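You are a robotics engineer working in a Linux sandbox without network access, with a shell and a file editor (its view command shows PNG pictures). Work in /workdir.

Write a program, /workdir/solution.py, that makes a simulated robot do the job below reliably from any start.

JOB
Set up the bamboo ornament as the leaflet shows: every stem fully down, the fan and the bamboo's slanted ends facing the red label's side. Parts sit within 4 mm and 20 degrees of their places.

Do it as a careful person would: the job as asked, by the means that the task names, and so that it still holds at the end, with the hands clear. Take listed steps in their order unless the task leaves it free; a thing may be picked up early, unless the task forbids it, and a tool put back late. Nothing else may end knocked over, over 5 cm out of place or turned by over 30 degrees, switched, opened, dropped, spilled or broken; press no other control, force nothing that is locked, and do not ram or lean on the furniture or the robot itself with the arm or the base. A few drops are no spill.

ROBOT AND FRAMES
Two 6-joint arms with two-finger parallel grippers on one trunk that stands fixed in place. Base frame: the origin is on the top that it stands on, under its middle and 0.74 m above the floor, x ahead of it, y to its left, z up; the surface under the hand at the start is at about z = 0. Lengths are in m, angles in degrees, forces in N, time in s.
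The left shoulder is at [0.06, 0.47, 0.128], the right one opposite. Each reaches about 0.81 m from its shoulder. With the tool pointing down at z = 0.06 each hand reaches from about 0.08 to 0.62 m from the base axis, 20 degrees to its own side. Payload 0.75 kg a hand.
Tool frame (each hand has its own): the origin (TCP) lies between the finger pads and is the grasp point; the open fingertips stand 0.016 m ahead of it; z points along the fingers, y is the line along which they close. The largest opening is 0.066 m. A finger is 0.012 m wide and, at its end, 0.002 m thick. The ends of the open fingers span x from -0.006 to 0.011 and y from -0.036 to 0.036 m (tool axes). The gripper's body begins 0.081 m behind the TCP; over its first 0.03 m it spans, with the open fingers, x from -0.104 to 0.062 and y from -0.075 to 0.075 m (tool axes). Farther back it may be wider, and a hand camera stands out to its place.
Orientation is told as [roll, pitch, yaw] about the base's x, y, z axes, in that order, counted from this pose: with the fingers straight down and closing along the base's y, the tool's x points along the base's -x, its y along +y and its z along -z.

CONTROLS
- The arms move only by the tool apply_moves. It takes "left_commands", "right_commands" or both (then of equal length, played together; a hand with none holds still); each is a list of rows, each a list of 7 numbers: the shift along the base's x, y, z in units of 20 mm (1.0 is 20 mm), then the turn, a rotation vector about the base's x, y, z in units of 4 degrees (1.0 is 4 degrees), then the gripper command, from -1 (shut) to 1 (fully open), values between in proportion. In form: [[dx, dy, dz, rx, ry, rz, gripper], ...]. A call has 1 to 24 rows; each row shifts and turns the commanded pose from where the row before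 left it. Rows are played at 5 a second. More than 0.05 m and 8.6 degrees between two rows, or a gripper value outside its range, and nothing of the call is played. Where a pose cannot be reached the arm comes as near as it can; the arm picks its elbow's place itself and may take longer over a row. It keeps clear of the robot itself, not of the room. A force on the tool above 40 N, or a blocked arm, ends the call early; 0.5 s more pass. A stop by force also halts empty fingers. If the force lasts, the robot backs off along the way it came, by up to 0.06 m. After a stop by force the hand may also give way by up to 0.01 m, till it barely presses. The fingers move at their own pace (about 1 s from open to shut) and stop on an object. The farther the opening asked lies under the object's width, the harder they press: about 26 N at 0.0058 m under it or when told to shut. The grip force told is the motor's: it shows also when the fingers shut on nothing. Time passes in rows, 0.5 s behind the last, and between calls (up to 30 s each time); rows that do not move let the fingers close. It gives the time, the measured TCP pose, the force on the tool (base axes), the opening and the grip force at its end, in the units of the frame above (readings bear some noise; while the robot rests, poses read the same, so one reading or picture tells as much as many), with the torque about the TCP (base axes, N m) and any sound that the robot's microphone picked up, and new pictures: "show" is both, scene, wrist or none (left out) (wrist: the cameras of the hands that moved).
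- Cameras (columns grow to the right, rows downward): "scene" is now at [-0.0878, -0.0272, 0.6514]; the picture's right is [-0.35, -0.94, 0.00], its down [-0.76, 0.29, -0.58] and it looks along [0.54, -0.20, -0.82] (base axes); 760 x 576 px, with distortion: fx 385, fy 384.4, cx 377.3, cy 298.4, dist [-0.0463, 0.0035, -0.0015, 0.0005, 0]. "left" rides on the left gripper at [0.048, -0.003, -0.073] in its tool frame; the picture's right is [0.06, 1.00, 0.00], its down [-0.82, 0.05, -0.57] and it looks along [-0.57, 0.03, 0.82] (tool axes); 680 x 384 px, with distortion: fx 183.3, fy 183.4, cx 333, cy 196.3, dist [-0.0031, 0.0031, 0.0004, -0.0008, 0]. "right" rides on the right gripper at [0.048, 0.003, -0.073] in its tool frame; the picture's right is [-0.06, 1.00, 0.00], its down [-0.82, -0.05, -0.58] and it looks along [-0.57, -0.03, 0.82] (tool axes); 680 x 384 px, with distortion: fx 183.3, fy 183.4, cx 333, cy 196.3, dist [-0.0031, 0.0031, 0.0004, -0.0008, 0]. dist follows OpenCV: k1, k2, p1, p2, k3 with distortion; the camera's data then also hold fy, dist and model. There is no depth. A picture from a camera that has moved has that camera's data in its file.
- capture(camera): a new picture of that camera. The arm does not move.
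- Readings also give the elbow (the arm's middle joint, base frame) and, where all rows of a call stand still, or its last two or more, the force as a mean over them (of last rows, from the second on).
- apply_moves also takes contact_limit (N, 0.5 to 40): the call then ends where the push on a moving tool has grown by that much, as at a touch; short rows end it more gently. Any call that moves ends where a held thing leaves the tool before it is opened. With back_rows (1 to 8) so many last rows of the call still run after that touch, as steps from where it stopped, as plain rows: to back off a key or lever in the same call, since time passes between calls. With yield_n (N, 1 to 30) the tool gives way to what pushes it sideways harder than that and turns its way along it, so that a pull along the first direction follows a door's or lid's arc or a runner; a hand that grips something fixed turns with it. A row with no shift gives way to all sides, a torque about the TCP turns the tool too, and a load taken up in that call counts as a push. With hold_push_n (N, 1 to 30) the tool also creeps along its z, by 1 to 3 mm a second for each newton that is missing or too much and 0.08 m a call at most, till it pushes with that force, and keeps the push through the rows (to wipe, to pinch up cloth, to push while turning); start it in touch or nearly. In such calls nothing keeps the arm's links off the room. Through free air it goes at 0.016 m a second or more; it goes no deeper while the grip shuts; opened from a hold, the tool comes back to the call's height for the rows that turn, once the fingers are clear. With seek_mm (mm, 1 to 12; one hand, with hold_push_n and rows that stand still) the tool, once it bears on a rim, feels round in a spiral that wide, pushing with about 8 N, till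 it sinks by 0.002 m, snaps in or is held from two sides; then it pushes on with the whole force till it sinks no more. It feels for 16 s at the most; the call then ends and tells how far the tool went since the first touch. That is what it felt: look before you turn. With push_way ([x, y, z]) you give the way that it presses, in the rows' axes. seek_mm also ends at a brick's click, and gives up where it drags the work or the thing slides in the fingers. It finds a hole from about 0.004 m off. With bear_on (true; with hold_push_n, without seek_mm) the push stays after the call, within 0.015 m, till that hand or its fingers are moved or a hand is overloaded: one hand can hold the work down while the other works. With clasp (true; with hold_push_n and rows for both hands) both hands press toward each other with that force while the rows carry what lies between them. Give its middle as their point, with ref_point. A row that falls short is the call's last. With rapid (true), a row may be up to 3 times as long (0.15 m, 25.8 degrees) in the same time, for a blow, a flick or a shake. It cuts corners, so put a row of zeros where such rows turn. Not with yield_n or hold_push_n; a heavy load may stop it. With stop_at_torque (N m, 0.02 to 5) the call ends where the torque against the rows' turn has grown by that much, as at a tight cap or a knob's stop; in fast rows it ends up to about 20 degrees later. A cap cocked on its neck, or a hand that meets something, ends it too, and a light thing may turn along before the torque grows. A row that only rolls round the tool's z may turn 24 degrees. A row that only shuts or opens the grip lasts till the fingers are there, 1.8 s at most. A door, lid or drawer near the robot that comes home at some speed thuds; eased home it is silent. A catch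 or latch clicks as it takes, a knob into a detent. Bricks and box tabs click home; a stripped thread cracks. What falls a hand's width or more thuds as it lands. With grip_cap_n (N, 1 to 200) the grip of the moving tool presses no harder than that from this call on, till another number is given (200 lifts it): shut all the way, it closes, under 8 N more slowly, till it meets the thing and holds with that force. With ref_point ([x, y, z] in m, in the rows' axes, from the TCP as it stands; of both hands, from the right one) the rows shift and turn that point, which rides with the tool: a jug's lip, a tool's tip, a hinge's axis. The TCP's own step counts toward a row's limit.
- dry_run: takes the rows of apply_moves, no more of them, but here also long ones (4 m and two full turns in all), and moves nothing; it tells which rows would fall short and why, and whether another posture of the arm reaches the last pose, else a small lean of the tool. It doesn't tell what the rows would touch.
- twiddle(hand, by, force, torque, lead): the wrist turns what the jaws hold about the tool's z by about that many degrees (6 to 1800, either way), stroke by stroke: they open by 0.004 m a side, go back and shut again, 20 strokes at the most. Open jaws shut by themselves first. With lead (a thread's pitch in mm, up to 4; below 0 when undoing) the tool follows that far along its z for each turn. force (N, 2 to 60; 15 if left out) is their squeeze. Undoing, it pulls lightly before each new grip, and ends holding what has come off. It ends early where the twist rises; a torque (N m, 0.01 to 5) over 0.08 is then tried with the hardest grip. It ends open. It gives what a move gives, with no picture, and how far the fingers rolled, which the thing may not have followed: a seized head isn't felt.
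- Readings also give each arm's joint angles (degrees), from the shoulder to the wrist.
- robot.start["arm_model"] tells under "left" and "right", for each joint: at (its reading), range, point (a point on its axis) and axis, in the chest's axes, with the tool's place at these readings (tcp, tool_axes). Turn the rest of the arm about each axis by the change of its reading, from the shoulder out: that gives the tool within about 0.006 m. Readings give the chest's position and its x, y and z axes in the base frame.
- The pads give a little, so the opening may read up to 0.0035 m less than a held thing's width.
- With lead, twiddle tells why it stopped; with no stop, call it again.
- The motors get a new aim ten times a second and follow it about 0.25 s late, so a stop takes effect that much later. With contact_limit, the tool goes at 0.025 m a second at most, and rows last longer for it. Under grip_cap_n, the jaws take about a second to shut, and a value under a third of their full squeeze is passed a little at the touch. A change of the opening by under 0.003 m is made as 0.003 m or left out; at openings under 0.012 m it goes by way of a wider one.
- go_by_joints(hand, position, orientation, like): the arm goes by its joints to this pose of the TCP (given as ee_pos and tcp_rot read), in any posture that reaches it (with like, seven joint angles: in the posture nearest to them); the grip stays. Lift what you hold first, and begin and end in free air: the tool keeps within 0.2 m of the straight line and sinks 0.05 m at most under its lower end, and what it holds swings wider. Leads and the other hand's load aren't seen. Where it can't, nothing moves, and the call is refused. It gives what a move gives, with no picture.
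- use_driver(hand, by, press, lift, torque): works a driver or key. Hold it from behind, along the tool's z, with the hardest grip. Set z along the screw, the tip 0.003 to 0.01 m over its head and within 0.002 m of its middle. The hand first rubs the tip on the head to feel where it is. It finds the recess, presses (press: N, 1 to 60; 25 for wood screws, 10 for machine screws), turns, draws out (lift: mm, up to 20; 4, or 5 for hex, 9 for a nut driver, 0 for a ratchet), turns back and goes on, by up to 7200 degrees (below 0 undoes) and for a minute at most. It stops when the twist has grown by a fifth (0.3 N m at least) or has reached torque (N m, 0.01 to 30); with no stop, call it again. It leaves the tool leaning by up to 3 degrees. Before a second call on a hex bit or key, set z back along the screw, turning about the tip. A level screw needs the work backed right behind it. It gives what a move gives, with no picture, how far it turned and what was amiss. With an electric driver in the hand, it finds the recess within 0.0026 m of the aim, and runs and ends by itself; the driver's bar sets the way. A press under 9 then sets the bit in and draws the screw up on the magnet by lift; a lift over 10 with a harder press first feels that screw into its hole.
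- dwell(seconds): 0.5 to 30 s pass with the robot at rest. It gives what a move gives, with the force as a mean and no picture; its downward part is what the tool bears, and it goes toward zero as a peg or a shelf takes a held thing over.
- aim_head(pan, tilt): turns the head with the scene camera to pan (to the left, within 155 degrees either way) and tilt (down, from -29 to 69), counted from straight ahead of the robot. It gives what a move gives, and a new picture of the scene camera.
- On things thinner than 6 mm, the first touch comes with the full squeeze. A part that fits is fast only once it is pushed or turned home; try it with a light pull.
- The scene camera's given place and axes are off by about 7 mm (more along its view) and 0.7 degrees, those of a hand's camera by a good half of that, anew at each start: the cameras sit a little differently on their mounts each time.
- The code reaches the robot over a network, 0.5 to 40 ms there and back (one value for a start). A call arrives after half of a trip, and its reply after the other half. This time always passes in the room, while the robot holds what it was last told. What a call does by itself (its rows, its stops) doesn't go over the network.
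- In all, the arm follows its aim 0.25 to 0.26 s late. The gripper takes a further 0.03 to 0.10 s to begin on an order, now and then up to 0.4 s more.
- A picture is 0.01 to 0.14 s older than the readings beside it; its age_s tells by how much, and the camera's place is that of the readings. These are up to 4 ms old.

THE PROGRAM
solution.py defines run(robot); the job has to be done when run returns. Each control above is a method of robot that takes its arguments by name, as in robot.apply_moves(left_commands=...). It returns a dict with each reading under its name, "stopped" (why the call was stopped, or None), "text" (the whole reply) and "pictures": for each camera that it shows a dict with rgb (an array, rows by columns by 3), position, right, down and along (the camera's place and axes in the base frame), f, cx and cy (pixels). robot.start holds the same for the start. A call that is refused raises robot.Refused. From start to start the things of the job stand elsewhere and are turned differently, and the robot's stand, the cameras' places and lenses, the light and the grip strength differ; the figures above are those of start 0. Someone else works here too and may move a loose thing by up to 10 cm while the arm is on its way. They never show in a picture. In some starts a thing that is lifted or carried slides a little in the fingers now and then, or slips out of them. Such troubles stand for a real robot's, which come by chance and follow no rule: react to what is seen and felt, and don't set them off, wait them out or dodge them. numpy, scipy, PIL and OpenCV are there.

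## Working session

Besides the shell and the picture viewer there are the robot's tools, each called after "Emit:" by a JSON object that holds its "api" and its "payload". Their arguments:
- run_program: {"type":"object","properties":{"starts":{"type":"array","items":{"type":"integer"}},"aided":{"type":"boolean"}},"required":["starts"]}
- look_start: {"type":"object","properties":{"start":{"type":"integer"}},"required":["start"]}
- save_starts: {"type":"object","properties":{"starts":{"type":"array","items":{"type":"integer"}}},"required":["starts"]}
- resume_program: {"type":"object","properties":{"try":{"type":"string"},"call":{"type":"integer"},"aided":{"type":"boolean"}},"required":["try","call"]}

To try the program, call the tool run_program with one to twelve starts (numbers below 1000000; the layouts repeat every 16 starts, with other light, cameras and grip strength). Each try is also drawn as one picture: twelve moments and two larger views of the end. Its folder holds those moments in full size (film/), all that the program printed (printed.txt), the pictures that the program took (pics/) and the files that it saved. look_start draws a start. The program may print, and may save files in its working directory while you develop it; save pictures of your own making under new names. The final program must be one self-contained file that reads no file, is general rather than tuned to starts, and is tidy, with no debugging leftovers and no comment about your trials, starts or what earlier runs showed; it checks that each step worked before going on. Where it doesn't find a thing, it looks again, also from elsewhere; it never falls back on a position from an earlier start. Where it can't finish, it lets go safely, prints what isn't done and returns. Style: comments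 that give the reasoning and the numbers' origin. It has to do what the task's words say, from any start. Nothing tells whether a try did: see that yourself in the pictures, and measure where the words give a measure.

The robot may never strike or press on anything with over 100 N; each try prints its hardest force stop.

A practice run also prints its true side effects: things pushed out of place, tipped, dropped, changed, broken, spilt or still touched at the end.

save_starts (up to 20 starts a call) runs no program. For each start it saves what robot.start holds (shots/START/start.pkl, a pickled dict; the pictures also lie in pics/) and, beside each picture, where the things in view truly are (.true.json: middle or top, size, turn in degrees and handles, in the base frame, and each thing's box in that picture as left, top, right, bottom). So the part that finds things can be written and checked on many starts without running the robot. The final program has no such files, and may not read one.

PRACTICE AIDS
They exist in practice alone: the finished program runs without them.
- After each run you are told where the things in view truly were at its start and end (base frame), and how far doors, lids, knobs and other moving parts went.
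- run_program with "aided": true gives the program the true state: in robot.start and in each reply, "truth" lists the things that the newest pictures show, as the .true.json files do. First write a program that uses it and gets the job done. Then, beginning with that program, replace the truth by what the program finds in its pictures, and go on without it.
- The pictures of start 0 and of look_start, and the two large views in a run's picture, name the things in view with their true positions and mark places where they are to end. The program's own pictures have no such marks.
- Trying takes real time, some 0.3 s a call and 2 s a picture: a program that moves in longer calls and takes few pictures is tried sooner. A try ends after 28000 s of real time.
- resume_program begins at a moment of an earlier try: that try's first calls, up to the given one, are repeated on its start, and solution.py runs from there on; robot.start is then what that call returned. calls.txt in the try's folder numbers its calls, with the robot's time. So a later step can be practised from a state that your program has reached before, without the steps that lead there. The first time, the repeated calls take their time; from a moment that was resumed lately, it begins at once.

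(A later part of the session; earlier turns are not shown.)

Emit:
{"api": "run_program", "payload": {"starts": [81,85,97,101,77,78,79,83,86,87,89,90], "aided": true}}

```text
start 81: the program ran to its end; ended at 754 s after 341 calls; force stops 0; side effects: none; picture: runs/019_start81/film.png
truly, at the start (base frame, m): ornament base middle [0.341, -0.166, 0.034], turned 179.0 degrees; short bamboo middle [0.383, 0.04, 0.069], turned -143.0 degrees; middle bamboo middle [0.38, -0.015, 0.084], turned -23.0 degrees; tall bamboo middle [0.387, 0.095, 0.099], turned -58.0 degrees; pine sprig middle [0.393, -0.301, 0.015], turned 32.0 degrees; pine sprig middle [0.161, -0.298, 0.015], turned -106.0 degrees; plum blossom sprig middle [0.26, -0.476, 0.077], turned -120.0 degrees; berry sprig middle [0.261, -0.398, 0.065], turned -120.0 degrees; purple kale rosette middle [0.201, -0.208, 0.038], turned -61.0 degrees; gold fan middle [0.306, 0.004, 0.051], turned -53.0 degrees; sprig stand middle [0.293, -0.434, 0.014], turned -97.0 degrees; blue plug middle [0.378, 0.342, 0.007], turned -90.0 degrees; yellow plug middle [0.38, 0.286, 0.007], turned -90.0 degrees; yellow lead middle [0.27, 0.226, 0.003]; wiring chart middle [0.651, 0.49, 0.163], turned -90.0 degrees; ornament leaflet middle [0.566, -0.211, 0.133], turned -93.0 degrees
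truly, at the end (base frame, m): ornament base middle [0.341, -0.166, 0.034], turned 179.0 degrees; short bamboo middle [0.324, -0.171, 0.098], turned 175.0 degrees; middle bamboo middle [0.358, -0.171, 0.113], turned 177.0 degrees; tall bamboo middle [0.34, -0.206, 0.128], turned 175.0 degrees; pine sprig middle [0.289, -0.209, 0.099], turned 75.0 degrees; pine sprig middle [0.394, -0.213, 0.099], turned -157.0 degrees; plum blossom sprig middle [0.395, -0.158, 0.098], turned 162.0 degrees; berry sprig middle [0.286, -0.158, 0.094], turned -75.0 degrees; purple kale rosette middle [0.369, -0.12, 0.073], turned -75.0 degrees; gold fan middle [0.313, -0.12, 0.08], turned -2.0 degrees; sprig stand middle [0.294, -0.434, 0.014], turned -97.0 degrees; blue plug middle [0.378, 0.342, 0.007], turned -90.0 degrees; yellow plug middle [0.38, 0.286, 0.007], turned -90.0 degrees; yellow lead middle [0.27, 0.226, 0.003]; wiring chart middle [0.651, 0.49, 0.163], turned -90.0 degrees
Trying again: the right arm was stopped: stopped in row 5 (right hand): the held thing left the tool; the commanded pose is now the measured one
The ornament is set up.

start 85: the program ran to its end; ended at 623 s after 155 calls; force stops 0; side effects: none; picture: runs/019_start85/film.png
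truly, at the start (base frame, m): ornament base middle [0.287, -0.14, 0.034], turned -83.0 degrees; short bamboo middle [0.257, 0.074, 0.069], turned -118.0 degrees; middle bamboo middle [0.277, 0.023, 0.084], turned 2.0 degrees; tall bamboo middle [0.237, 0.125, 0.099], turned -33.0 degrees; pine sprig middle [0.162, -0.258, 0.015], turned 23.0 degrees; pine sprig middle [0.12, -0.142, 0.015], turned 104.0 degrees; plum blossom sprig middle [0.28, -0.434, 0.069], turned -89.0 degrees; berry sprig middle [0.279, -0.362, 0.065], turned -89.0 degrees; purple kale rosette middle [0.369, 0.122, 0.038], turned -60.0 degrees; gold fan middle [0.202, 0.009, 0.051], turned -28.0 degrees; blue plug middle [0.328, 0.392, 0.007], turned -90.0 degrees; sprig stand middle [0.317, -0.398, 0.014], turned -89.0 degrees; ornament leaflet middle [0.522, -0.24, 0.133], turned -85.0 degrees; yellow plug middle [0.33, 0.336, 0.007], turned -90.0 degrees; wiring chart middle [0.601, 0.54, 0.163], turned -90.0 degrees; yellow lead middle [0.22, 0.276, 0.003]
truly, at the end (base frame, m): ornament base middle [0.287, -0.14, 0.034], turned -83.0 degrees; short bamboo middle [0.293, -0.155, 0.098], turned -79.0 degrees; middle bamboo middle [0.257, -0.155, 0.079], turned 2.0 degrees; tall bamboo middle [0.237, 0.124, 0.099], turned -33.0 degrees; pine sprig middle [0.162, -0.258, 0.015], turned 23.0 degrees; pine sprig middle [0.12, -0.142, 0.015], turned 104.0 degrees; plum blossom sprig middle [0.28, -0.434, 0.069], turned -89.0 degrees; berry sprig middle [0.279, -0.362, 0.065], turned -89.0 degrees; purple kale rosette middle [0.369, 0.122, 0.038], turned -60.0 degrees; gold fan middle [0.202, 0.009, 0.051], turned -29.0 degrees; sprig stand middle [0.317, -0.398, 0.014], turned -89.0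 degrees; blue plug middle [0.328, 0.392, 0.007], turned -90.0 degrees; yellow plug middle [0.33, 0.336, 0.007], turned -90.0 degrees; wiring chart middle [0.601, 0.54, 0.163], turned -90.0 degrees; yellow lead middle [0.22, 0.276, 0.003]; ornament leaflet middle [0.522, -0.24, 0.133], turned -85.0 degrees
Trying again: the middle bamboo has slipped out of the fingers
Trying again: no way was found to take the middle bamboo
Trying again: no way was found to take the middle bamboo
Trying again: no way was found to take the middle bamboo
Trying again: no way was found to take the middle bamboo
Trying again: no way was found to take the middle bamboo
Trying again: no way was found to take the middle bamboo
Trying again: no way was found to take the middle bamboo
Giving up: the middle bamboo could not be set
Not in place: middle bamboo, tall bamboo, pine sprig, pine sprig, berry sprig, plum blossom sprig, gold fan, kale rosette

start 97: the program ran to its end; ended at 3122 s after 858 calls; force stops 3, the hardest at 49 N; side effects: none; picture: runs/019_start97/film.png
truly, at the start (base frame, m): ornament base middle [0.341, -0.166, 0.034], turned 179.0 degrees; short bamboo middle [0.383, 0.04, 0.069], turned -143.0 degrees; middle bamboo middle [0.38, -0.015, 0.084], turned -23.0 degrees; tall bamboo middle [0.387, 0.095, 0.099], turned -58.0 degrees; pine sprig middle [0.393, -0.301, 0.015], turned 32.0 degrees; pine sprig middle [0.161, -0.298, 0.015], turned -106.0 degrees; plum blossom sprig middle [0.26, -0.476, 0.077], turned -120.0 degrees; berry sprig middle [0.261, -0.398, 0.065], turned -120.0 degrees; purple kale rosette middle [0.201, -0.208, 0.038], turned -61.0 degrees; gold fan middle [0.306, 0.004, 0.051], turned -53.0 degrees; sprig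 stand middle [0.293, -0.434, 0.014], turned -97.0 degrees; wiring chart middle [0.651, 0.49, 0.163], turned -90.0 degrees; blue plug middle [0.378, 0.342, 0.007], turned -90.0 degrees; yellow plug middle [0.38, 0.286, 0.007], turned -90.0 degrees; ornament leaflet middle [0.566, -0.211, 0.133], turned -93.0 degrees; yellow lead middle [0.27, 0.226, 0.003]
truly, at the end (base frame, m): ornament base middle [0.341, -0.166, 0.034], turned 179.0 degrees; short bamboo middle [0.324, -0.17, 0.098], turned -175.0 degrees; middle bamboo middle [0.358, -0.171, 0.113], turned 178.0 degrees; tall bamboo middle [0.34, -0.206, 0.128], turned -179.0 degrees; pine sprig middle [0.293, -0.213, 0.099], turned -158.0 degrees; pine sprig middle [0.392, -0.211, 0.099], turned 178.0 degrees; plum blossom sprig middle [0.396, -0.159, 0.098], turned -65.0 degrees; berry sprig middle [0.283, -0.16, 0.094], turned 22.0 degrees; purple kale rosette middle [0.311, -0.156, 0.079], turned -62.0 degrees; gold fan middle [0.313, -0.119, 0.08], turned -4.0 degrees; sprig stand middle [0.291, -0.422, 0.014], turned -100.0 degrees; blue plug middle [0.378, 0.342, 0.007], turned -90.0 degrees; yellow plug middle [0.38, 0.286, 0.007], turned -90.0 degrees; yellow lead middle [0.27, 0.226, 0.003]; wiring chart middle [0.651, 0.49, 0.163], turned -90.0 degrees
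Trying again: the tall bamboo has slipped out of the fingers
Trying again: the berry sprig has slipped out of the fingers
Trying again: the right arm was stopped: stopped in row 1 (right hand): the force on the tool passed its limit at 46 N (the readings are from after the stop); the commanded pose is now the measured one
Trying again: the right arm was stopped: stopped in row 3 (right hand): the force on the tool passed its limit at 49 N (the readings are from after the stop); the commanded pose is now the measured one
Trying again: the right arm was stopped: stopped in row 3 (right hand): the force on the tool passed its limit at 46 N (the readings are from after the stop); the commanded pose is now the measured one
Trying again: the berry sprig is not where it was
Trying again: the kale rosette has slipped out of the fingers
Trying again: no way was found to take the kale rosette
Trying again: no way was found to take the kale rosette
Trying again: no way was found to take the kale rosette
Giving up: the kale rosette could not be set
Not in place: kale rosette

start 101: the program ran to its end; ended at 3270 s after 822 calls; force stops 0; side effects: kado plum on the floor; picture: runs/019_start101/film.png
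truly, at the start (base frame, m): ornament base middle [0.287, -0.139, 0.034], turned -83.0 degrees; short bamboo middle [0.257, 0.074, 0.069], turned -118.0 degrees; middle bamboo middle [0.277, 0.023, 0.084], turned 2.0 degrees; tall bamboo middle [0.237, 0.125, 0.099], turned -33.0 degrees; pine sprig middle [0.162, -0.258, 0.015], turned 23.0 degrees; pine sprig middle [0.12, -0.142, 0.015], turned 104.0 degrees; plum blossom sprig middle [0.28, -0.434, 0.069], turned -89.0 degrees; berry sprig middle [0.279, -0.362, 0.065], turned -89.0 degrees; purple kale rosette middle [0.369, 0.122, 0.038], turned -60.0 degrees; gold fan middle [0.202, 0.009, 0.051], turned -28.0 degrees; sprig stand middle [0.317, -0.398, 0.014], turned -89.0 degrees; wiring chart middle [0.601, 0.54, 0.163], turned -90.0 degrees; blue plug middle [0.328, 0.392, 0.007], turned -90.0 degrees; ornament leaflet middle [0.523, -0.24, 0.133], turned -85.0 degrees; yellow plug middle [0.33, 0.336, 0.007], turned -90.0 degrees; yellow plug middle [0.33, 0.216, 0.007], turned -90.0 degrees
truly, at the end (base frame, m): ornament base middle [0.287, -0.139, 0.034], turned -83.0 degrees; short bamboo middle [0.293, -0.156, 0.098], turned -77.0 degrees; middle bamboo middle [0.289, -0.122, 0.113], turned -83.0 degrees; tall bamboo middle [0.327, -0.135, 0.128], turned -89.0 degrees; pine sprig middle [0.324, -0.083, 0.099], turned 42.0 degrees; pine sprig middle [0.337, -0.185, 0.099], turned 13.0 degrees; plum blossom sprig middle [-0.228, -0.166, -0.727], turned -102.0 degrees; berry sprig middle [0.288, -0.197, 0.094], turned 39.0 degrees; purple kale rosette middle [0.369, 0.122, 0.038], turned -60.0 degrees; gold fan middle [0.202, 0.009, 0.051], turned -28.0 degrees; sprig stand middle [0.318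, -0.398, 0.014], turned -89.0 degrees; blue plug middle [0.328, 0.392, 0.007], turned -90.0 degrees; yellow plug middle [0.33, 0.336, 0.007], turned -90.0 degrees; wiring chart middle [0.601, 0.54, 0.163], turned -90.0 degrees; yellow lead middle [0.219, 0.276, 0.003]; yellow plug middle [0.33, 0.216, 0.007], turned -90.0 degrees
Trying again: the plum blossom sprig has slipped out of the fingers
Giving up: the plum blossom sprig could not be set
Not in place: plum blossom sprig, gold fan, kale rosette

start 77: the program ran to its end; ended at 940 s after 401 calls; force stops 0; side effects: none; picture: runs/019_start77/film.png
truly, at the start (base frame, m): ornament base middle [0.36, -0.127, 0.034], turned -92.0 degrees; short bamboo middle [0.368, 0.064, 0.069], turned -137.0 degrees; middle bamboo middle [0.372, 0.009, 0.084], turned -17.0 degrees; tall bamboo middle [0.365, 0.119, 0.099], turned -52.0 degrees; pine sprig middle [0.363, -0.501, 0.015], turned -82.0 degrees; pine sprig middle [0.215, -0.129, 0.015], turned 19.0 degrees; plum blossom sprig middle [0.27, -0.418, 0.069], turned -87.0 degrees; berry sprig middle [0.266, -0.346, 0.065], turned -87.0 degrees; purple kale rosette middle [0.117, 0.111, 0.038], turned -120.0 degrees; gold fan middle [0.296, 0.02, 0.051], turned -47.0 degrees; blue plug middle [0.378, 0.392, 0.007], turned -90.0 degrees; yellow plug middle [0.38, 0.336, 0.007], turned -90.0 degrees; wiring chart middle [0.651, 0.54, 0.163], turned -90.0 degrees; yellow lead middle [0.27, 0.276, 0.003]; yellow plug middle [0.38, 0.216, 0.007], turned -90.0 degrees; sprig stand middle [0.306, -0.38, 0.014], turned -87.0 degrees
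truly, at the end (base frame, m): ornament base middle [0.36, -0.127, 0.034], turned -92.0 degrees; short bamboo middle [0.364, -0.144, 0.098], turned -89.0 degrees; middle bamboo middle [0.365, -0.111, 0.113], turned -96.0 degrees; tall bamboo middle [0.4, -0.129, 0.128], turned -97.0 degrees; pine sprig middle [0.401, -0.18, 0.099], turned -158.0 degrees; pine sprig middle [0.406, -0.078, 0.099], turned 55.0 degrees; plum blossom sprig middle [0.354, -0.072, 0.098], turned 113.0 degrees; berry sprig middle [0.349, -0.181, 0.094], turned 20.0 degrees; purple kale rosette middle [0.315, -0.097, 0.073], turned -177.0 degrees; gold fan middle [0.312, -0.153, 0.08], turned -91.0 degrees; sprig stand middle [0.306, -0.38, 0.014], turned -87.0 degrees; blue plug middle [0.378, 0.392, 0.007], turned -90.0 degrees; yellow plug middle [0.38, 0.336, 0.007], turned -90.0 degrees; yellow lead middle [0.27, 0.276, 0.003]; yellow plug middle [0.38, 0.216, 0.007], turned -90.0 degrees
Trying again: the berry sprig has slipped out of the fingers
Trying again: the gold fan has slipped out of the fingers
Trying again: the kale rosette is not where it was
The ornament is set up.

start 78: the program ran to its end; ended at 1058 s after 408 calls; force stops 0; side effects: none; picture: runs/019_start78/film.png
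truly, at the start (base frame, m): ornament base middle [0.232, -0.158, 0.034], turned 14.0 degrees; short bamboo middle [0.336, 0.067, 0.069], turned -152.0 degrees; middle bamboo middle [0.325, 0.014, 0.084], turned -32.0 degrees; tall bamboo middle [0.347, 0.121, 0.099], turned -67.0 degrees; pine sprig middle [0.393, -0.463, 0.015], turned -52.0 degrees; pine sprig middle [0.444, -0.407, 0.015], turned -143.0 degrees; plum blossom sprig middle [0.237, -0.379, 0.069], turned -90.0 degrees; berry sprig middle [0.236, -0.307, 0.065], turned -90.0 degrees; purple kale rosette middle [0.155, 0.051, 0.038], turned 52.0 degrees; gold fan middle [0.255, 0.043, 0.051], turned -62.0 degrees; wiring chart middle [0.601, 0.54, 0.163], turned -90.0 degrees; blue plug middle [0.328, 0.392, 0.007], turned -90.0 degrees; sprig stand middle [0.275, -0.343, 0.014], turned -90.0 degrees; yellow plug middle [0.33, 0.336, 0.007], turned -90.0 degrees; yellow plug middle [0.33, 0.216, 0.007], turned -90.0 degrees; yellow lead middle [0.22, 0.276, 0.003]
truly, at the end (base frame, m): ornament base middle [0.232, -0.158, 0.034], turned 14.0 degrees; short bamboo middle [0.247, -0.149, 0.098], turned 20.0 degrees; middle bamboo middle [0.214, -0.158, 0.113], turned 22.0 degrees; tall bamboo middle [0.222, -0.119, 0.128], turned 18.0 degrees; pine sprig middle [0.27, -0.103, 0.099], turned 52.0 degrees; pine sprig middle [0.171, -0.128, 0.099], turned 108.0 degrees; plum blossom sprig middle [0.18, -0.179, 0.098], turned 39.0 degrees; berry sprig middle [0.287, -0.152, 0.094], turned 120.0 degrees; purple kale rosette middle [0.215, -0.209, 0.073], turned 76.0 degrees; gold fan middle [0.27, -0.196, 0.08], turned -167.0 degrees; blue plug middle [0.328, 0.392, 0.007], turned -90.0 degrees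; sprig stand middle [0.273, -0.344, 0.014], turned -89.0 degrees; yellow plug middle [0.33, 0.336, 0.007], turned -90.0 degrees; yellow lead middle [0.22, 0.276, 0.003]; wiring chart middle [0.601, 0.54, 0.163], turned -90.0 degrees; yellow plug middle [0.33, 0.216, 0.007], turned -90.0 degrees
Trying again: the pine sprig has slipped out of the fingers
Trying again: the kale rosette is not where it was
The ornament is set up.

start 79: the program ran to its end; ended at 1615 s after 608 calls; force stops 0; side effects: none; picture: runs/019_start79/film.png
truly, at the start (base frame, m): ornament base middle [0.301, -0.169, 0.034], turned -88.0 degrees; short bamboo middle [0.187, 0.038, 0.069], turned -142.0 degrees; middle bamboo middle [0.185, -0.017, 0.084], turned -22.0 degrees; tall bamboo middle [0.189, 0.093, 0.099], turned -57.0 degrees; pine sprig middle [0.171, -0.158, 0.015], turned -7.0 degrees; pine sprig middle [0.156, -0.335, 0.015], turned -162.0 degrees; plum blossom sprig middle [0.266, -0.433, 0.069], turned -87.0 degrees; berry sprig middle [0.263, -0.361, 0.065], turned -87.0 degrees; purple kale rosette middle [0.086, -0.142, 0.038], turned 156.0 degrees; gold fan middle [0.111, 0.001, 0.051], turned -52.0 degrees; blue plug middle [0.328, 0.392, 0.007], turned -90.0 degrees; wiring chart middle [0.601, 0.54, 0.163], turned -90.0 degrees; yellow plug middle [0.33, 0.336, 0.007], turned -90.0 degrees; yellow plug middle [0.33, 0.216, 0.007], turned -90.0 degrees; yellow lead middle [0.22, 0.276, 0.003]; sprig stand middle [0.302, -0.395, 0.014], turned -87.0 degrees
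truly, at the end (base frame, m): ornament base middle [0.302, -0.169, 0.034], turned -88.0 degrees; short bamboo middle [0.308, -0.186, 0.098], turned -86.0 degrees; middle bamboo middle [0.305, -0.151, 0.113], turned -88.0 degrees; tall bamboo middle [0.341, -0.167, 0.128], turned -82.0 degrees; pine sprig middle [0.347, -0.218, 0.099], turned 61.0 degrees; pine sprig middle [0.343, -0.116, 0.099], turned 46.0 degrees; plum blossom sprig middle [0.291, -0.114, 0.098], turned 96.0 degrees; berry sprig middle [0.296, -0.225, 0.094], turned 77.0 degrees; purple kale rosette middle [0.254, -0.142, 0.073], turned -110.0 degrees; gold fan middle [0.257, -0.199, 0.08], turned 92.0 degrees; sprig stand middle [0.3, -0.396, 0.014], turned -87.0 degrees; blue plug middle [0.328, 0.392, 0.007], turned -90.0 degrees; yellow plug middle [0.33, 0.336, 0.007], turned -90.0 degrees; yellow lead middle [0.22, 0.276, 0.003]; wiring chart middle [0.601, 0.54, 0.163], turned -90.0 degrees; yellow plug middle [0.33, 0.216, 0.007], turned -90.0 degrees
Trying again: the short bamboo has slipped out of the fingers
Trying again: the middle bamboo has slipped out of the fingers
Trying again: the middle bamboo is not seen in the fingers
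Trying again: the pine sprig has slipped out of the fingers
Trying again: the berry sprig has slipped out of the fingers
The ornament is set up.

start 83: the program ran to its end; ended at 846 s after 346 calls; force stops 0; side effects: none; picture: runs/019_start83/film.png
truly, at the start (base frame, m): ornament base middle [0.212, -0.186, 0.034], turned -24.0 degrees; short bamboo middle [0.367, 0.023, 0.069], turned -134.0 degrees; middle bamboo middle [0.372, -0.032, 0.084], turned -14.0 degrees; tall bamboo middle [0.361, 0.077, 0.099], turned -49.0 degrees; pine sprig middle [0.389, -0.221, 0.015], turned -151.0 degrees; pine sprig middle [0.231, -0.524, 0.015], turned 70.0 degrees; plum blossom sprig middle [0.344, -0.422, 0.069], turned -91.0 degrees; berry sprig middle [0.346, -0.35, 0.065], turned -91.0 degrees; purple kale rosette middle [0.201, -0.037, 0.038], turned 66.0 degrees; gold fan middle [0.296, -0.024, 0.051], turned -44.0 degrees; sprig stand middle [0.383, -0.387, 0.014], turned -91.0 degrees; blue plug middle [0.378, 0.342, 0.007], turned -90.0 degrees; wiring chart middle [0.651, 0.49, 0.163], turned -90.0 degrees; yellow plug middle [0.38, 0.286, 0.007], turned -90.0 degrees; yellow lead middle [0.269, 0.226, 0.003]; yellow plug middle [0.38, 0.166, 0.007], turned -90.0 degrees
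truly, at the end (base frame, m): ornament base middle [0.212, -0.186, 0.034], turned -24.0 degrees; short bamboo middle [0.23, -0.189, 0.098], turned -26.0 degrees; middle bamboo middle [0.199, -0.175, 0.113], turned -19.0 degrees; tall bamboo middle [0.228, -0.15, 0.128], turned -23.0 degrees; pine sprig middle [0.277, -0.166, 0.099], turned -132.0 degrees; pine sprig middle [0.182, -0.126, 0.099], turned 90.0 degrees; plum blossom sprig middle [0.159, -0.171, 0.098], turned 175.0 degrees; berry sprig middle [0.26, -0.215, 0.094], turned 102.0 degrees; purple kale rosette middle [0.168, -0.217, 0.073], turned -47.0 degrees; gold fan middle [0.22, -0.24, 0.08], turned -23.0 degrees; sprig stand middle [0.381, -0.388, 0.014], turned -91.0 degrees; blue plug middle [0.378, 0.342, 0.007], turned -90.0 degrees; yellow plug middle [0.38, 0.286, 0.007], turned -90.0 degrees; yellow lead middle [0.269, 0.226, 0.003]
Trying again: the kale rosette is not where it was
The ornament is set up.

start 86: the program ran to its end; ended at 1061 s after 464 calls; force stops 0; side effects: none; picture: runs/019_start86/film.png
truly, at the start (base frame, m): ornament base middle [0.349, -0.185, 0.034], turned 88.0 degrees; short bamboo middle [0.354, 0.07, 0.069], turned -134.0 degrees; middle bamboo middle [0.36, 0.015, 0.084], turned -14.0 degrees; tall bamboo middle [0.349, 0.124, 0.099], turned -49.0 degrees; pine sprig middle [0.254, -0.072, 0.015], turned 89.0 degrees; pine sprig middle [0.369, -0.472, 0.015], turned 31.0 degrees; plum blossom sprig middle [0.28, -0.384, 0.069], turned -90.0 degrees; berry sprig middle [0.281, -0.312, 0.065], turned -90.0 degrees; purple kale rosette middle [0.549, 0.103, 0.038], turned 5.0 degrees; gold fan middle [0.284, 0.023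, 0.051], turned -44.0 degrees; blue plug middle [0.378, 0.392, 0.007], turned -90.0 degrees; sprig stand middle [0.318, -0.348, 0.014], turned -90.0 degrees; yellow plug middle [0.38, 0.336, 0.007], turned -90.0 degrees; wiring chart middle [0.651, 0.54, 0.163], turned -90.0 degrees; ornament leaflet middle [0.601, -0.191, 0.133], turned -90.0 degrees; yellow lead middle [0.269, 0.276, 0.003]
truly, at the end (base frame, m): ornament base middle [0.349, -0.186, 0.034], turned 87.0 degrees; short bamboo middle [0.344, -0.169, 0.098], turned 85.0 degrees; middle bamboo middle [0.343, -0.203, 0.113], turned 93.0 degrees; tall bamboo middle [0.309, -0.184, 0.128], turned 86.0 degrees; pine sprig middle [0.307, -0.133, 0.099], turned 68.0 degrees; pine sprig middle [0.302, -0.235, 0.099], turned -146.0 degrees; plum blossom sprig middle [0.354, -0.241, 0.098], turned -108.0 degrees; berry sprig middle [0.359, -0.131, 0.094], turned -60.0 degrees; purple kale rosette middle [0.393, -0.216, 0.073], turned -47.0 degrees; gold fan middle [0.396, -0.16, 0.08], turned -92.0 degrees; sprig stand middle [0.317, -0.349, 0.014], turned -90.0 degrees; blue plug middle [0.378, 0.392, 0.007], turned -90.0 degrees; yellow plug middle [0.38, 0.336, 0.007], turned -90.0 degrees; yellow lead middle [0.269, 0.276, 0.003]; yellow plug middle [0.38, 0.216, 0.007], turned -90.0 degrees
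Trying again: the tall bamboo has slipped out of the fingers
Trying again: the berry sprig has slipped out of the fingers
The ornament is set up.

start 87: the program ran to its end; ended at 1206 s after 451 calls; force stops 0; side effects: none; picture: runs/019_start87/film.png
truly, at the start (base frame, m): ornament base middle [0.268, -0.173, 0.034], turned 96.0 degrees; short bamboo middle [0.256, 0.052, 0.069], turned -116.0 degrees; middle bamboo middle [0.278, 0.001, 0.084], turned 4.0 degrees; tall bamboo middle [0.233, 0.102, 0.099], turned -31.0 degrees; pine sprig middle [0.396, -0.264, 0.015], turned 78.0 degrees; pine sprig middle [0.106, -0.243, 0.015], turned -133.0 degrees; plum blossom sprig middle [0.292, -0.386, 0.069], turned -90.0 degrees; berry sprig middle [0.292, -0.314, 0.065], turned -90.0 degrees; purple kale rosette middle [0.169, 0.113, 0.03], turned 88.0 degrees; gold fan middle [0.203, -0.015, 0.051], turned -26.0 degrees; blue plug middle [0.378, 0.392, 0.007], turned -90.0 degrees; yellow plug middle [0.38, 0.336, 0.007], turned -90.0 degrees; wiring chart middle [0.651, 0.54, 0.163], turned -90.0 degrees; yellow lead middle [0.27, 0.276, 0.003]; yellow plug middle [0.38, 0.216, 0.007], turned -90.0 degrees; sprig stand middle [0.33, -0.35, 0.014], turned -90.0 degrees
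truly, at the end (base frame, m): ornament base middle [0.268, -0.173, 0.034], turned 96.0 degrees; short bamboo middle [0.261, -0.156, 0.098], turned 101.0 degrees; middle bamboo middle [0.265, -0.191, 0.113], turned 100.0 degrees; tall bamboo middle [0.228, -0.177, 0.128], turned 95.0 degrees; pine sprig middle [0.219, -0.127, 0.099], turned 34.0 degrees; pine sprig middle [0.23, -0.229, 0.099], turned -158.0 degrees; plum blossom sprig middle [0.282, -0.227, 0.098], turned 76.0 degrees; berry sprig middle [0.27, -0.117, 0.094], turned -168.0 degrees; purple kale rosette middle [0.317, -0.196, 0.073], turned -38.0 degrees; gold fan middle [0.311, -0.14, 0.08], turned -84.0 degrees; sprig stand middle [0.33, -0.35, 0.014], turned -90.0 degrees; blue plug middle [0.378, 0.392, 0.007], turned -90.0 degrees; yellow plug middle [0.38, 0.336, 0.007], turned -90.0 degrees; yellow lead middle [0.27, 0.276, 0.003]; yellow plug middle [0.38, 0.216, 0.007], turned -90.0 degrees
Trying again: the right arm was stopped: stopped in row 5 (right hand): the held thing left the tool; the commanded pose is now the measured one
Trying again: the tall bamboo has slipped out of the fingers
Trying again: the pine sprig has slipped out of the fingers
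Trying again: the plum blossom sprig has slipped out of the fingers
The ornament is set up.

start 89: the program ran to its end; ended at 836 s after 378 calls; force stops 0; side effects: none; picture: runs/019_start89/film.png
truly, at the start (base frame, m): ornament base middle [0.301, -0.18, 0.034], turned -161.0 degrees; short bamboo middle [0.395, 0.035, 0.069], turned -152.0 degrees; middle bamboo middle [0.384, -0.019, 0.084], turned -32.0 degrees; tall bamboo middle [0.407, 0.088, 0.099], turned -67.0 degrees; pine sprig middle [0.203, -0.36, 0.015], turned -12.0 degrees; pine sprig middle [0.344, -0.531, 0.015], turned -58.0 degrees; plum blossom sprig middle [0.298, -0.399, 0.069], turned -88.0 degrees; berry sprig middle [0.296, -0.327, 0.065], turned -88.0 degrees; purple kale rosette middle [0.12, -0.104, 0.038], turned -65.0 degrees; gold fan middle [0.314, 0.011, 0.051], turned -62.0 degrees; sprig stand middle [0.335, -0.362, 0.014], turned -88.0 degrees; blue plug middle [0.378, 0.342, 0.007], turned -90.0 degrees; wiring chart middle [0.651, 0.49, 0.163], turned -90.0 degrees; yellow plug middle [0.38, 0.286, 0.007], turned -90.0 degrees; yellow lead middle [0.269, 0.226, 0.003]; ornament leaflet middle [0.585, -0.257, 0.133], turned -99.0 degrees
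truly, at the end (base frame, m): ornament base middle [0.301, -0.18, 0.034], turned -161.0 degrees; short bamboo middle [0.287, -0.19, 0.098], turned -155.0 degrees; middle bamboo middle [0.319, -0.179, 0.113], turned -159.0 degrees; tall bamboo middle [0.314, -0.218, 0.128], turned -160.0 degrees; pine sprig middle [0.268, -0.239, 0.099], turned 63.0 degrees; pine sprig middle [0.364, -0.205, 0.099], turned -130.0 degrees; plum blossom sprig middle [0.35, -0.154, 0.098], turned 67.0 degrees; berry sprig middle [0.247, -0.191, 0.094], turned 116.0 degrees; purple kale rosette middle [0.312, -0.127, 0.073], turned -37.0 degrees; gold fan middle [0.26, -0.146, 0.08], turned 14.0 degrees; sprig stand middle [0.334, -0.362, 0.014], turned -88.0 degrees; blue plug middle [0.378, 0.342, 0.007], turned -90.0 degrees; yellow plug middle [0.38, 0.286, 0.007], turned -90.0 degrees; yellow lead middle [0.269, 0.226, 0.003]; wiring chart middle [0.651, 0.49, 0.163], turned -90.0 degrees
Trying again: the tall bamboo has slipped out of the fingers
Trying again: the gold fan has shifted in the fingers
Trying again: something holds the left hand up
The ornament is set up.

start 90: the program ran to its end; ended at 1504 s after 532 calls; force stops 0; side effects: none; picture: runs/019_start90/film.png
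truly, at the start (base frame, m): ornament base middle [0.222, -0.18, 0.034], turned -87.0 degrees; short bamboo middle [0.407, 0.003, 0.069], turned -145.0 degrees; middle bamboo middle [0.402, -0.052, 0.084], turned -25.0 degrees; tall bamboo middle [0.412, 0.058, 0.099], turned -60.0 degrees; pine sprig middle [0.195, -0.32, 0.015], turned -80.0 degrees; pine sprig middle [0.382, -0.221, 0.015], turned 64.0 degrees; plum blossom sprig middle [0.304, -0.439, 0.069], turned -95.0 degrees; berry sprig middle [0.31, -0.367, 0.065], turned -95.0 degrees; purple kale rosette middle [0.085, -0.025, 0.038], turned -76.0 degrees; gold fan middle [0.329, -0.03, 0.051], turned -55.0 degrees; sprig stand middle [0.344, -0.406, 0.014], turned -95.0 degrees; wiring chart middle [0.651, 0.49, 0.163], turned -90.0 degrees; blue plug middle [0.378, 0.342, 0.007], turned -90.0 degrees; yellow plug middle [0.38, 0.286, 0.007], turned -90.0 degrees; ornament leaflet middle [0.583, -0.244, 0.133], turned -89.0 degrees; yellow lead middle [0.27, 0.226, 0.003]
truly, at the end (base frame, m): ornament base middle [0.222, -0.18, 0.034], turned -87.0 degrees; short bamboo middle [0.228, -0.197, 0.098], turned -90.0 degrees; middle bamboo middle [0.217, -0.168, 0.109], turned 105.0 degrees; tall bamboo middle [0.262, -0.178, 0.128], turned -83.0 degrees; pine sprig middle [0.27, -0.229, 0.099], turned -152.0 degrees; pine sprig middle [0.264, -0.127, 0.099], turned -87.0 degrees; plum blossom sprig middle [0.211, -0.126, 0.098], turned 107.0 degrees; berry sprig middle [0.218, -0.235, 0.094], turned 37.0 degrees; purple kale rosette middle [0.061, -0.04, 0.014], turned 160.0 degrees; gold fan middle [0.178, -0.211, 0.08], turned 93.0 degrees; sprig stand middle [0.344, -0.407, 0.014], turned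 -95.0 degrees; blue plug middle [0.378, 0.342, 0.007], turned -90.0 degrees; yellow plug middle [0.38, 0.286, 0.007], turned -90.0 degrees; yellow lead middle [0.27, 0.226, 0.003]
Trying again: the right arm was stopped: stopped in row 3 (right hand): the held thing left the tool; the commanded pose is now the measured one
Trying again: the tall bamboo has slipped out of the fingers
Trying again: the kale rosette has slipped out of the fingers
Trying again: no way was found to take the kale rosette
Trying again: no way was found to take the kale rosette
Trying again: no way was found to take the kale rosette
Trying again: no way was found to take the kale rosette
Trying again: no way was found to take the kale rosette
Trying again: no way was found to take the kale rosette
Trying again: no way was found to take the kale rosette
Giving up: the kale rosette could not be set
Not in place: middle bamboo, kale rosette
```

```bash
cd /workdir && grep -n -E "fill|DROP|HEARD|STOPPED|recover|\] pick|put_down|hand_over|find " runs/019_start97/log.txt | sed -n '10,70p' | cut -c1-215
```

```text
12:    find tall bamboo 23 0.82/831 [377.8  95.7   6.4] [-0. -0.  1.]
13:    find short bamboo 23 0.75/487 [375.1  42.1   6.5] [-0. -0.  1.]
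14:    find berry sprig 23 0.95/240 [ 251.7 -398.7    6.4] [ 0. -0.  1.]
15:    find pine sprig 23 0.71/288 [ 353.  -245.2    2.2] [ 0.5 -0.9  0.1]
16:    find pine sprig 23 0.71/283 [ 213.1 -314.5   15.9] [-1.   0.3 -0. ]
17:    find pine sprig 24 0.70/283 [ 213.3 -314.7   15.6] [-1.   0.3 -0. ]
18:    find pine sprig 24 0.71/283 [ 213.  -314.5   15.9] [-1.   0.3 -0. ]
19:    find pine sprig 26 0.70/283 [ 213.1 -314.5   15.9] [-1.   0.3 -0. ]
20:    find pine sprig 26 0.72/283 [ 213.  -314.5   15.9] [-1.   0.3 -0. ]
21:    find pine sprig 28 0.70/282 [ 213.1 -314.6   15.8] [-1.   0.3 -0. ]
22:    find pine sprig 28 0.68/287 [ 352.1 -245.1    3. ] [ 0.5 -0.8  0.1]
23:    find pine sprig 30 0.70/285 [ 352.9 -244.2    1.6] [ 0.5 -0.9  0.1]
36:[297 c52 cpu111 r88362] fill ================ 0 short bamboo
38:[297 c52 cpu112 r88365] pick ('right', 'short bamboo', 'h72 t40 d-7 az140', 'TRUE [-1.4  0.2  0.1] tilt 0/0 yaw -143.0/-143')
58:[362 c82 cpu122 r88468] fill ================ 1 middle bamboo
60:[362 c82 cpu123 r88469] pick ('right', 'middle bamboo', 'h102 t20 d0 az10', 'TRUE [-1.2  0.5  0.2] tilt 0/1 yaw -23.0/-25')
65:   DROP middle bamboo foot [372.6 -13.9  13.4] axis [-0.  0.  1.] call 90
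81:[426 c118 cpu131 r88571] fill ================ 2 tall bamboo
83:[426 c118 cpu132 r88575] pick ('right', 'tall bamboo', 'h146 t30 d-7 az110', 'TRUE [-0.3  0.5 -0. ] tilt 0/0 yaw -58.0/-59')
93:   DROP tall bamboo foot [ 389.5 -123.   100.7] axis [0.1 0.1 1. ] call 129
94:[458 c132 cpu136 r88616] recover ('TROUBLE', Trouble('the tall bamboo has slipped out of the fingers'), [0.0, 0.066])
107:    find tall bamboo 5 0.89/204 [380.4 -76.8  14.2] [-1.   0.1  0. ]
120:[503 c145 cpu147 r88674] pick ('right', 'tall bamboo', 'h146 t60 d-7 az260', 'TRUE [-0.2 -1.4 -2. ] tilt 90/89 yaw -95.0/-96')
155:[581 c182 cpu155 r88783] fill ================ 3 pine sprig
158:[581 c182 cpu156 r88784] pick ('right', 'pine sprig', 'h82 t50 d-7 az240', 'TRUE [ 0.6  0.3 -0.1] tilt 90/90 yaw -106.0/-106')
192:[656 c218 cpu165 r88888] fill ================ 4 pine sprig
194:[656 c218 cpu165 r88889] pick ('right', 'pine sprig', 'h52 t90 d-12 az90', 'TRUE [-2.2 -0.4  7. ] tilt 90/85 yaw 32.0/-148')
231:[745 c258 cpu174 r89003] fill ================ 5 berry sprig
233:[745 c258 cpu175 r89003] pick ('right', 'berry sprig', 'h98 t10 d0 az90', 'TRUE [-0.8  0.6  0.7] tilt 6/6 yaw -120.0/165')
242:   DROP berry sprig foot [ 311.9 -354.   111.1] axis [-0. -0.  1.] call 270
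243:   HEARD thud 777.4 call 271
244:   HEARD thud 778.7 call 272
245:[780 c273 cpu177 r89046] recover ('TROUBLE', Trouble('the berry sprig has slipped out of the fingers'), [0.0, 0.066])
259:    find tall bamboo 5 0.47/165 [ 333.2 -203.8   34.5] [-0.  0.  1.]
260:    find plum blossom sprig 5 0.70/231 [ 242.2 -461.8   12.6] [ 0.1 -0.2  1. ]
261:    find berry sprig 5 0.78/281 [ 315.1 -335.5   41.9] [-0.6 -0.8 -0. ]
262:    find tall bamboo 10 0.59/571 [ 332.5 -204.4   35. ] [-0.  0.  1.]
263:    find berry sprig 10 0.89/383 [ 315.4 -335.2   42.3] [-0.6 -0.8 -0. ]
264:    find tall bamboo 15 0.56/689 [ 331.5 -204.    34.8] [-0. -0.  1.]
265:    find berry sprig 15 0.93/399 [ 316.6 -334.5   41.7] [-0.6 -0.8 -0. ]
266:    find tall bamboo 19 0.58/716 [ 331.6 -204.1   35.1] [-0. -0.  1.]
279:[972 c314 cpu243 r89291] pick ('right', 'berry sprig', 'h72 t80 d0 az50', 'TRUE [-1.2  1.3 -0.2] tilt 90/90 yaw -38.0/141')
282:   STOPPED stopped in row 1 (right hand): the force on the tool passed its limit at 46 N (the readings are from after the stop); the commanded pose is now the measured one 1000.7 call 320 0.0539 [-2.1 -0.3  5. ]
283:[1001 c320 cpu243 r89317] recover ('TROUBLE', Trouble('the right arm was stopped: stopped in row 1 (right hand): the force on the tool passed its limit at 46 N (the readings are from after the stop); the command
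285:[1001 c320 cpu244 r89318] pick ('right', 'berry sprig', 'h72 t70 d0 az40', 'TRUE [0.4 1.8 0.4] tilt 90/90 yaw -38.0/142')
288:   STOPPED stopped in row 3 (right hand): the force on the tool passed its limit at 49 N (the readings are from after the stop); the commanded pose is now the measured one 1009.4 call 326 0.0379 [ 3.7 -1.1  3.2]
289:[1009 c326 cpu245 r89330] recover ('TROUBLE', Trouble('the right arm was stopped: stopped in row 3 (right hand): the force on the tool passed its limit at 49 N (the readings are from after the stop); the command
291:[1009 c326 cpu246 r89331] pick ('right', 'berry sprig', 'h85 t80 d-7 az340', 'TRUE [-0.7  1.4 -1.1] tilt 90/91 yaw -40.0/140')
294:   STOPPED stopped in row 3 (right hand): the force on the tool passed its limit at 46 N (the readings are from after the stop); the commanded pose is now the measured one 1019.5 call 332 0.0447 [-3.1  0.7  4.8]
295:[1020 c332 cpu246 r89344] recover ('TROUBLE', Trouble('the right arm was stopped: stopped in row 3 (right hand): the force on the tool passed its limit at 46 N (the readings are from after the stop); the command
297:[1020 c332 cpu247 r89345] pick ('right', 'berry sprig', 'h85 t90 d-7 az40', 'TRUE [-6.8 14.6 -0.4] tilt 90/90 yaw -41.0/141')
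299:[1026 c335 cpu247 r89355] recover ('TROUBLE', Trouble('the berry sprig is not where it was'), [0.054, 0.066])
313:    find plum blossom sprig 5 0.65/45 [ 583.  -365.4    0.2] [-0.9 -0.2  0.5]
314:    find berry sprig 5 0.86/320 [ 317.8 -325.9   41.4] [-0.7 -0.7 -0. ]
315:    find plum blossom sprig 10 0.72/407 [ 238.1 -451.9    5.6] [0.1 0.1 1. ]
316:    find berry sprig 10 0.96/444 [ 318.1 -325.7   41.7] [-0.7 -0.7 -0. ]
329:[1115 c354 cpu270 r89461] pick ('right', 'berry sprig', 'h72 t90 d-7 az40', 'TRUE [ 0.7  1.3 -0.4] tilt 90/90 yaw -41.0/138')
367:[1192 c388 cpu280 r89567] fill ================ 6 plum blossom sprig
369:[1192 c388 cpu281 r89568] pick ('right', 'plum blossom sprig', 'h111 t0 d0 az210', 'TRUE [-0.3  0.2  1.7] tilt 8/8 yaw -122.0/-71')
389:[1247 c418 cpu286 r89638] fill ================ 7 gold fan
391:[1247 c418 cpu287 r89639] pick ('right', 'gold fan', 'h80 t0 d0 az0', 'TRUE [-0.9 -0.3 -0.1] tilt 0/0 yaw -53.0/-53')
```

```bash
cd /workdir && grep -n -E "fill|DROP|HEARD|STOPPED|recover|\] pick|put_down|hand_over|find |verify" runs/019_start90/log.txt | sed -n '10,62p' | cut -c1-215
```

```text
24:[102 c26 cpu40 r88117] fill ================ 0 short bamboo
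26:[102 c26 cpu41 r88118] pick ('right', 'short bamboo', 'h86 t60 d-7 az130', 'TRUE [-2.4  1.3  0.5] tilt 0/1 yaw -145.0/-145')
45:     verify -> short  z -0.1 yaw -3
46:[185 c57 cpu45 r88226] fill ================ 1 middle bamboo
48:[185 c57 cpu46 r88227] pick ('right', 'middle bamboo', 'h116 t10 d0 az20', 'TRUE [-2.   1.   0.2] tilt 0/1 yaw -25.0/-27')
66:   STOPPED stopped in row 3 (right hand): the held thing left the tool; the commanded pose is now the measured one 223.7 call 71 0.0 [-1.2 -3.9 -2.5]
67:[224 c71 cpu50 r88281] recover ('TROUBLE', Trouble('the right arm was stopped: stopped in row 3 (right hand): the held thing left the tool; the commanded pose is now the measured one'), [0.0, 0.066])
81:    find middle bamboo 5 0.80/325 [ 192.9 -166.4   76. ] [1.  0.  0.1]
94:[270 c85 cpu58 r88345] pick ('right', 'middle bamboo', 'h116 t40 d-7 az250', 'TRUE [-7.7  0.6 -1. ] tilt 94/86 yaw -84.0/93')
117:     verify -> middl  z 6.9 yaw 3
119:[341 c120 cpu66 r88450] pick ('right', 'middle bamboo', 'h116 t0 d0 az200', 'TRUE [ 0.9  0.3 -7.9] tilt 174/6 yaw 120.0/-85')
159:     verify -> middl  z 0.0 yaw -8
160:[430 c155 cpu93 r88618] fill ================ 2 tall bamboo
162:[430 c155 cpu94 r88619] pick ('right', 'tall bamboo', 'h146 t40 d0 az70', 'TRUE [-2.7  1.3  0.4] tilt 0/1 yaw -60.0/-59')
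175:   DROP tall bamboo foot [ 297.9 -107.1  174. ] axis [0. 0. 1.] call 163
176:   HEARD thud 447.2 call 164
177:[449 c166 cpu96 r88644] recover ('TROUBLE', Trouble('the tall bamboo has slipped out of the fingers'), [0.0, 0.066])
190:    find tall bamboo 5 0.80/355 [307.6 -90.7  14.2] [ 1.  -0.2  0. ]
191:    find middle bamboo 5 0.78/198 [ 223.4 -161.3   41.9] [-0.1 -0.1  1. ]
204:[487 c178 cpu114 r88709] pick ('right', 'tall bamboo', 'h146 t110 d-7 az260', 'TRUE [-1.2  2.7 -0.2] tilt 90/90 yaw 80.0/79')
244:     verify -> tall   z 0.4 yaw -37
246:[583 c218 cpu124 r88833] pick ('right', 'tall bamboo', 'h146 t0 d0 az140', 'TRUE [0.6 0.3 0.1] tilt 0/0 yaw -124.0/-125')
276:     verify -> tall   z 0.2 yaw 6
277:[634 c247 cpu133 r88901] fill ================ 3 pine sprig
280:[634 c247 cpu134 r88903] pick ('right', 'pine sprig', 'h39 t70 d-7 az140', 'TRUE [ 0.7  1.4 -1.2] tilt 90/91 yaw 64.0/-115')
314:     verify -> pine   z 2.4 yaw 110
315:[711 c283 cpu143 r88997] fill ================ 4 pine sprig
317:[711 c283 cpu143 r88997] pick ('right', 'pine sprig', 'h95 t80 d-7 az240', 'TRUE [ 2.6  0.2 -0.5] tilt 90/90 yaw -80.0/-80')
346:     verify -> pine   z 0.8 yaw -20
347:[779 c318 cpu149 r89093] fill ================ 5 berry sprig
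349:[779 c318 cpu150 r89094] pick ('right', 'berry sprig', 'h98 t10 d0 az140', 'TRUE [3.9 2.  0.2] tilt 0/0 yaw -95.0/136')
377:     verify -> berry  z 1.9 yaw 0
378:[837 c349 cpu155 r89171] fill ================ 6 plum blossom sprig
380:[837 c349 cpu156 r89172] pick ('right', 'plum blossom sprig', 'h111 t0 d0 az130', 'TRUE [3.8 0.7 1.7] tilt 0/0 yaw -95.0/117')
399:     verify -> plum   z 1.1 yaw 50
400:[897 c381 cpu164 r89250] fill ================ 7 gold fan
402:[897 c381 cpu165 r89250] pick ('right', 'gold fan', 'h80 t0 d-7 az0', 'TRUE [-2.   0.6  3.9] tilt 0/1 yaw -55.0/-55')
421:     verify -> gold   z 0.7 yaw 180
422:[950 c411 cpu169 r89324] fill ================ 8 kale rosette
424:[950 c411 cpu169 r89324] pick ('right', 'kale rosette', 'h62 t30 d-7 az10', 'TRUE [-0.7 -2.4 -0. ] tilt 0/0 yaw -76.0/114')
433:   DROP kale rosette foot [ 88.  -64.6  40.5] axis [0.1 0.2 1. ] call 421
434:[974 c424 cpu171 r89354] recover ('TROUBLE', Trouble('the kale rosette has slipped out of the fingers'), [0.0, 0.066])
447:    find kale rosette 5 1.02/279 [ 41.8 -72.6   4.8] [0.4 0.9 0.2]
448:    find pine sprig 5 None None None
449:    find pine sprig 8 0.79/69 [ 262.8 -230.    33.8] [ 0. -0.  1.]
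450:    find pine sprig 11 0.96/230 [ 264.2 -230.1   34.5] [-0. -0.  1.]
463:[1078 c447 cpu192 r89477] recover ('TROUBLE', Trouble('no way was found to take the kale rosette'), [0.066, 0.066])
477:    find middle bamboo 5 0.60/78 [ 217.4 -165.5   41.6] [-0.1 -0.1  1. ]
478:    find kale rosette 5 1.03/160 [ 42.1 -72.7   4.6] [0.4 0.9 0.2]
491:[1137 c458 cpu210 r89550] recover ('TROUBLE', Trouble('no way was found to take the kale rosette'), [0.066, 0.066])
505:    find short bamboo 5 0.68/50 [ 223.7 -196.7   34.9] [-0. -0.  1.]
506:    find kale rosette 5 0.95/135 [ 41.9 -73.2   4.6] [0.4 0.9 0.2]
507:    find kale rosette 8 0.89/302 [ 42.  -73.2   4.7] [0.4 0.9 0.2]
```

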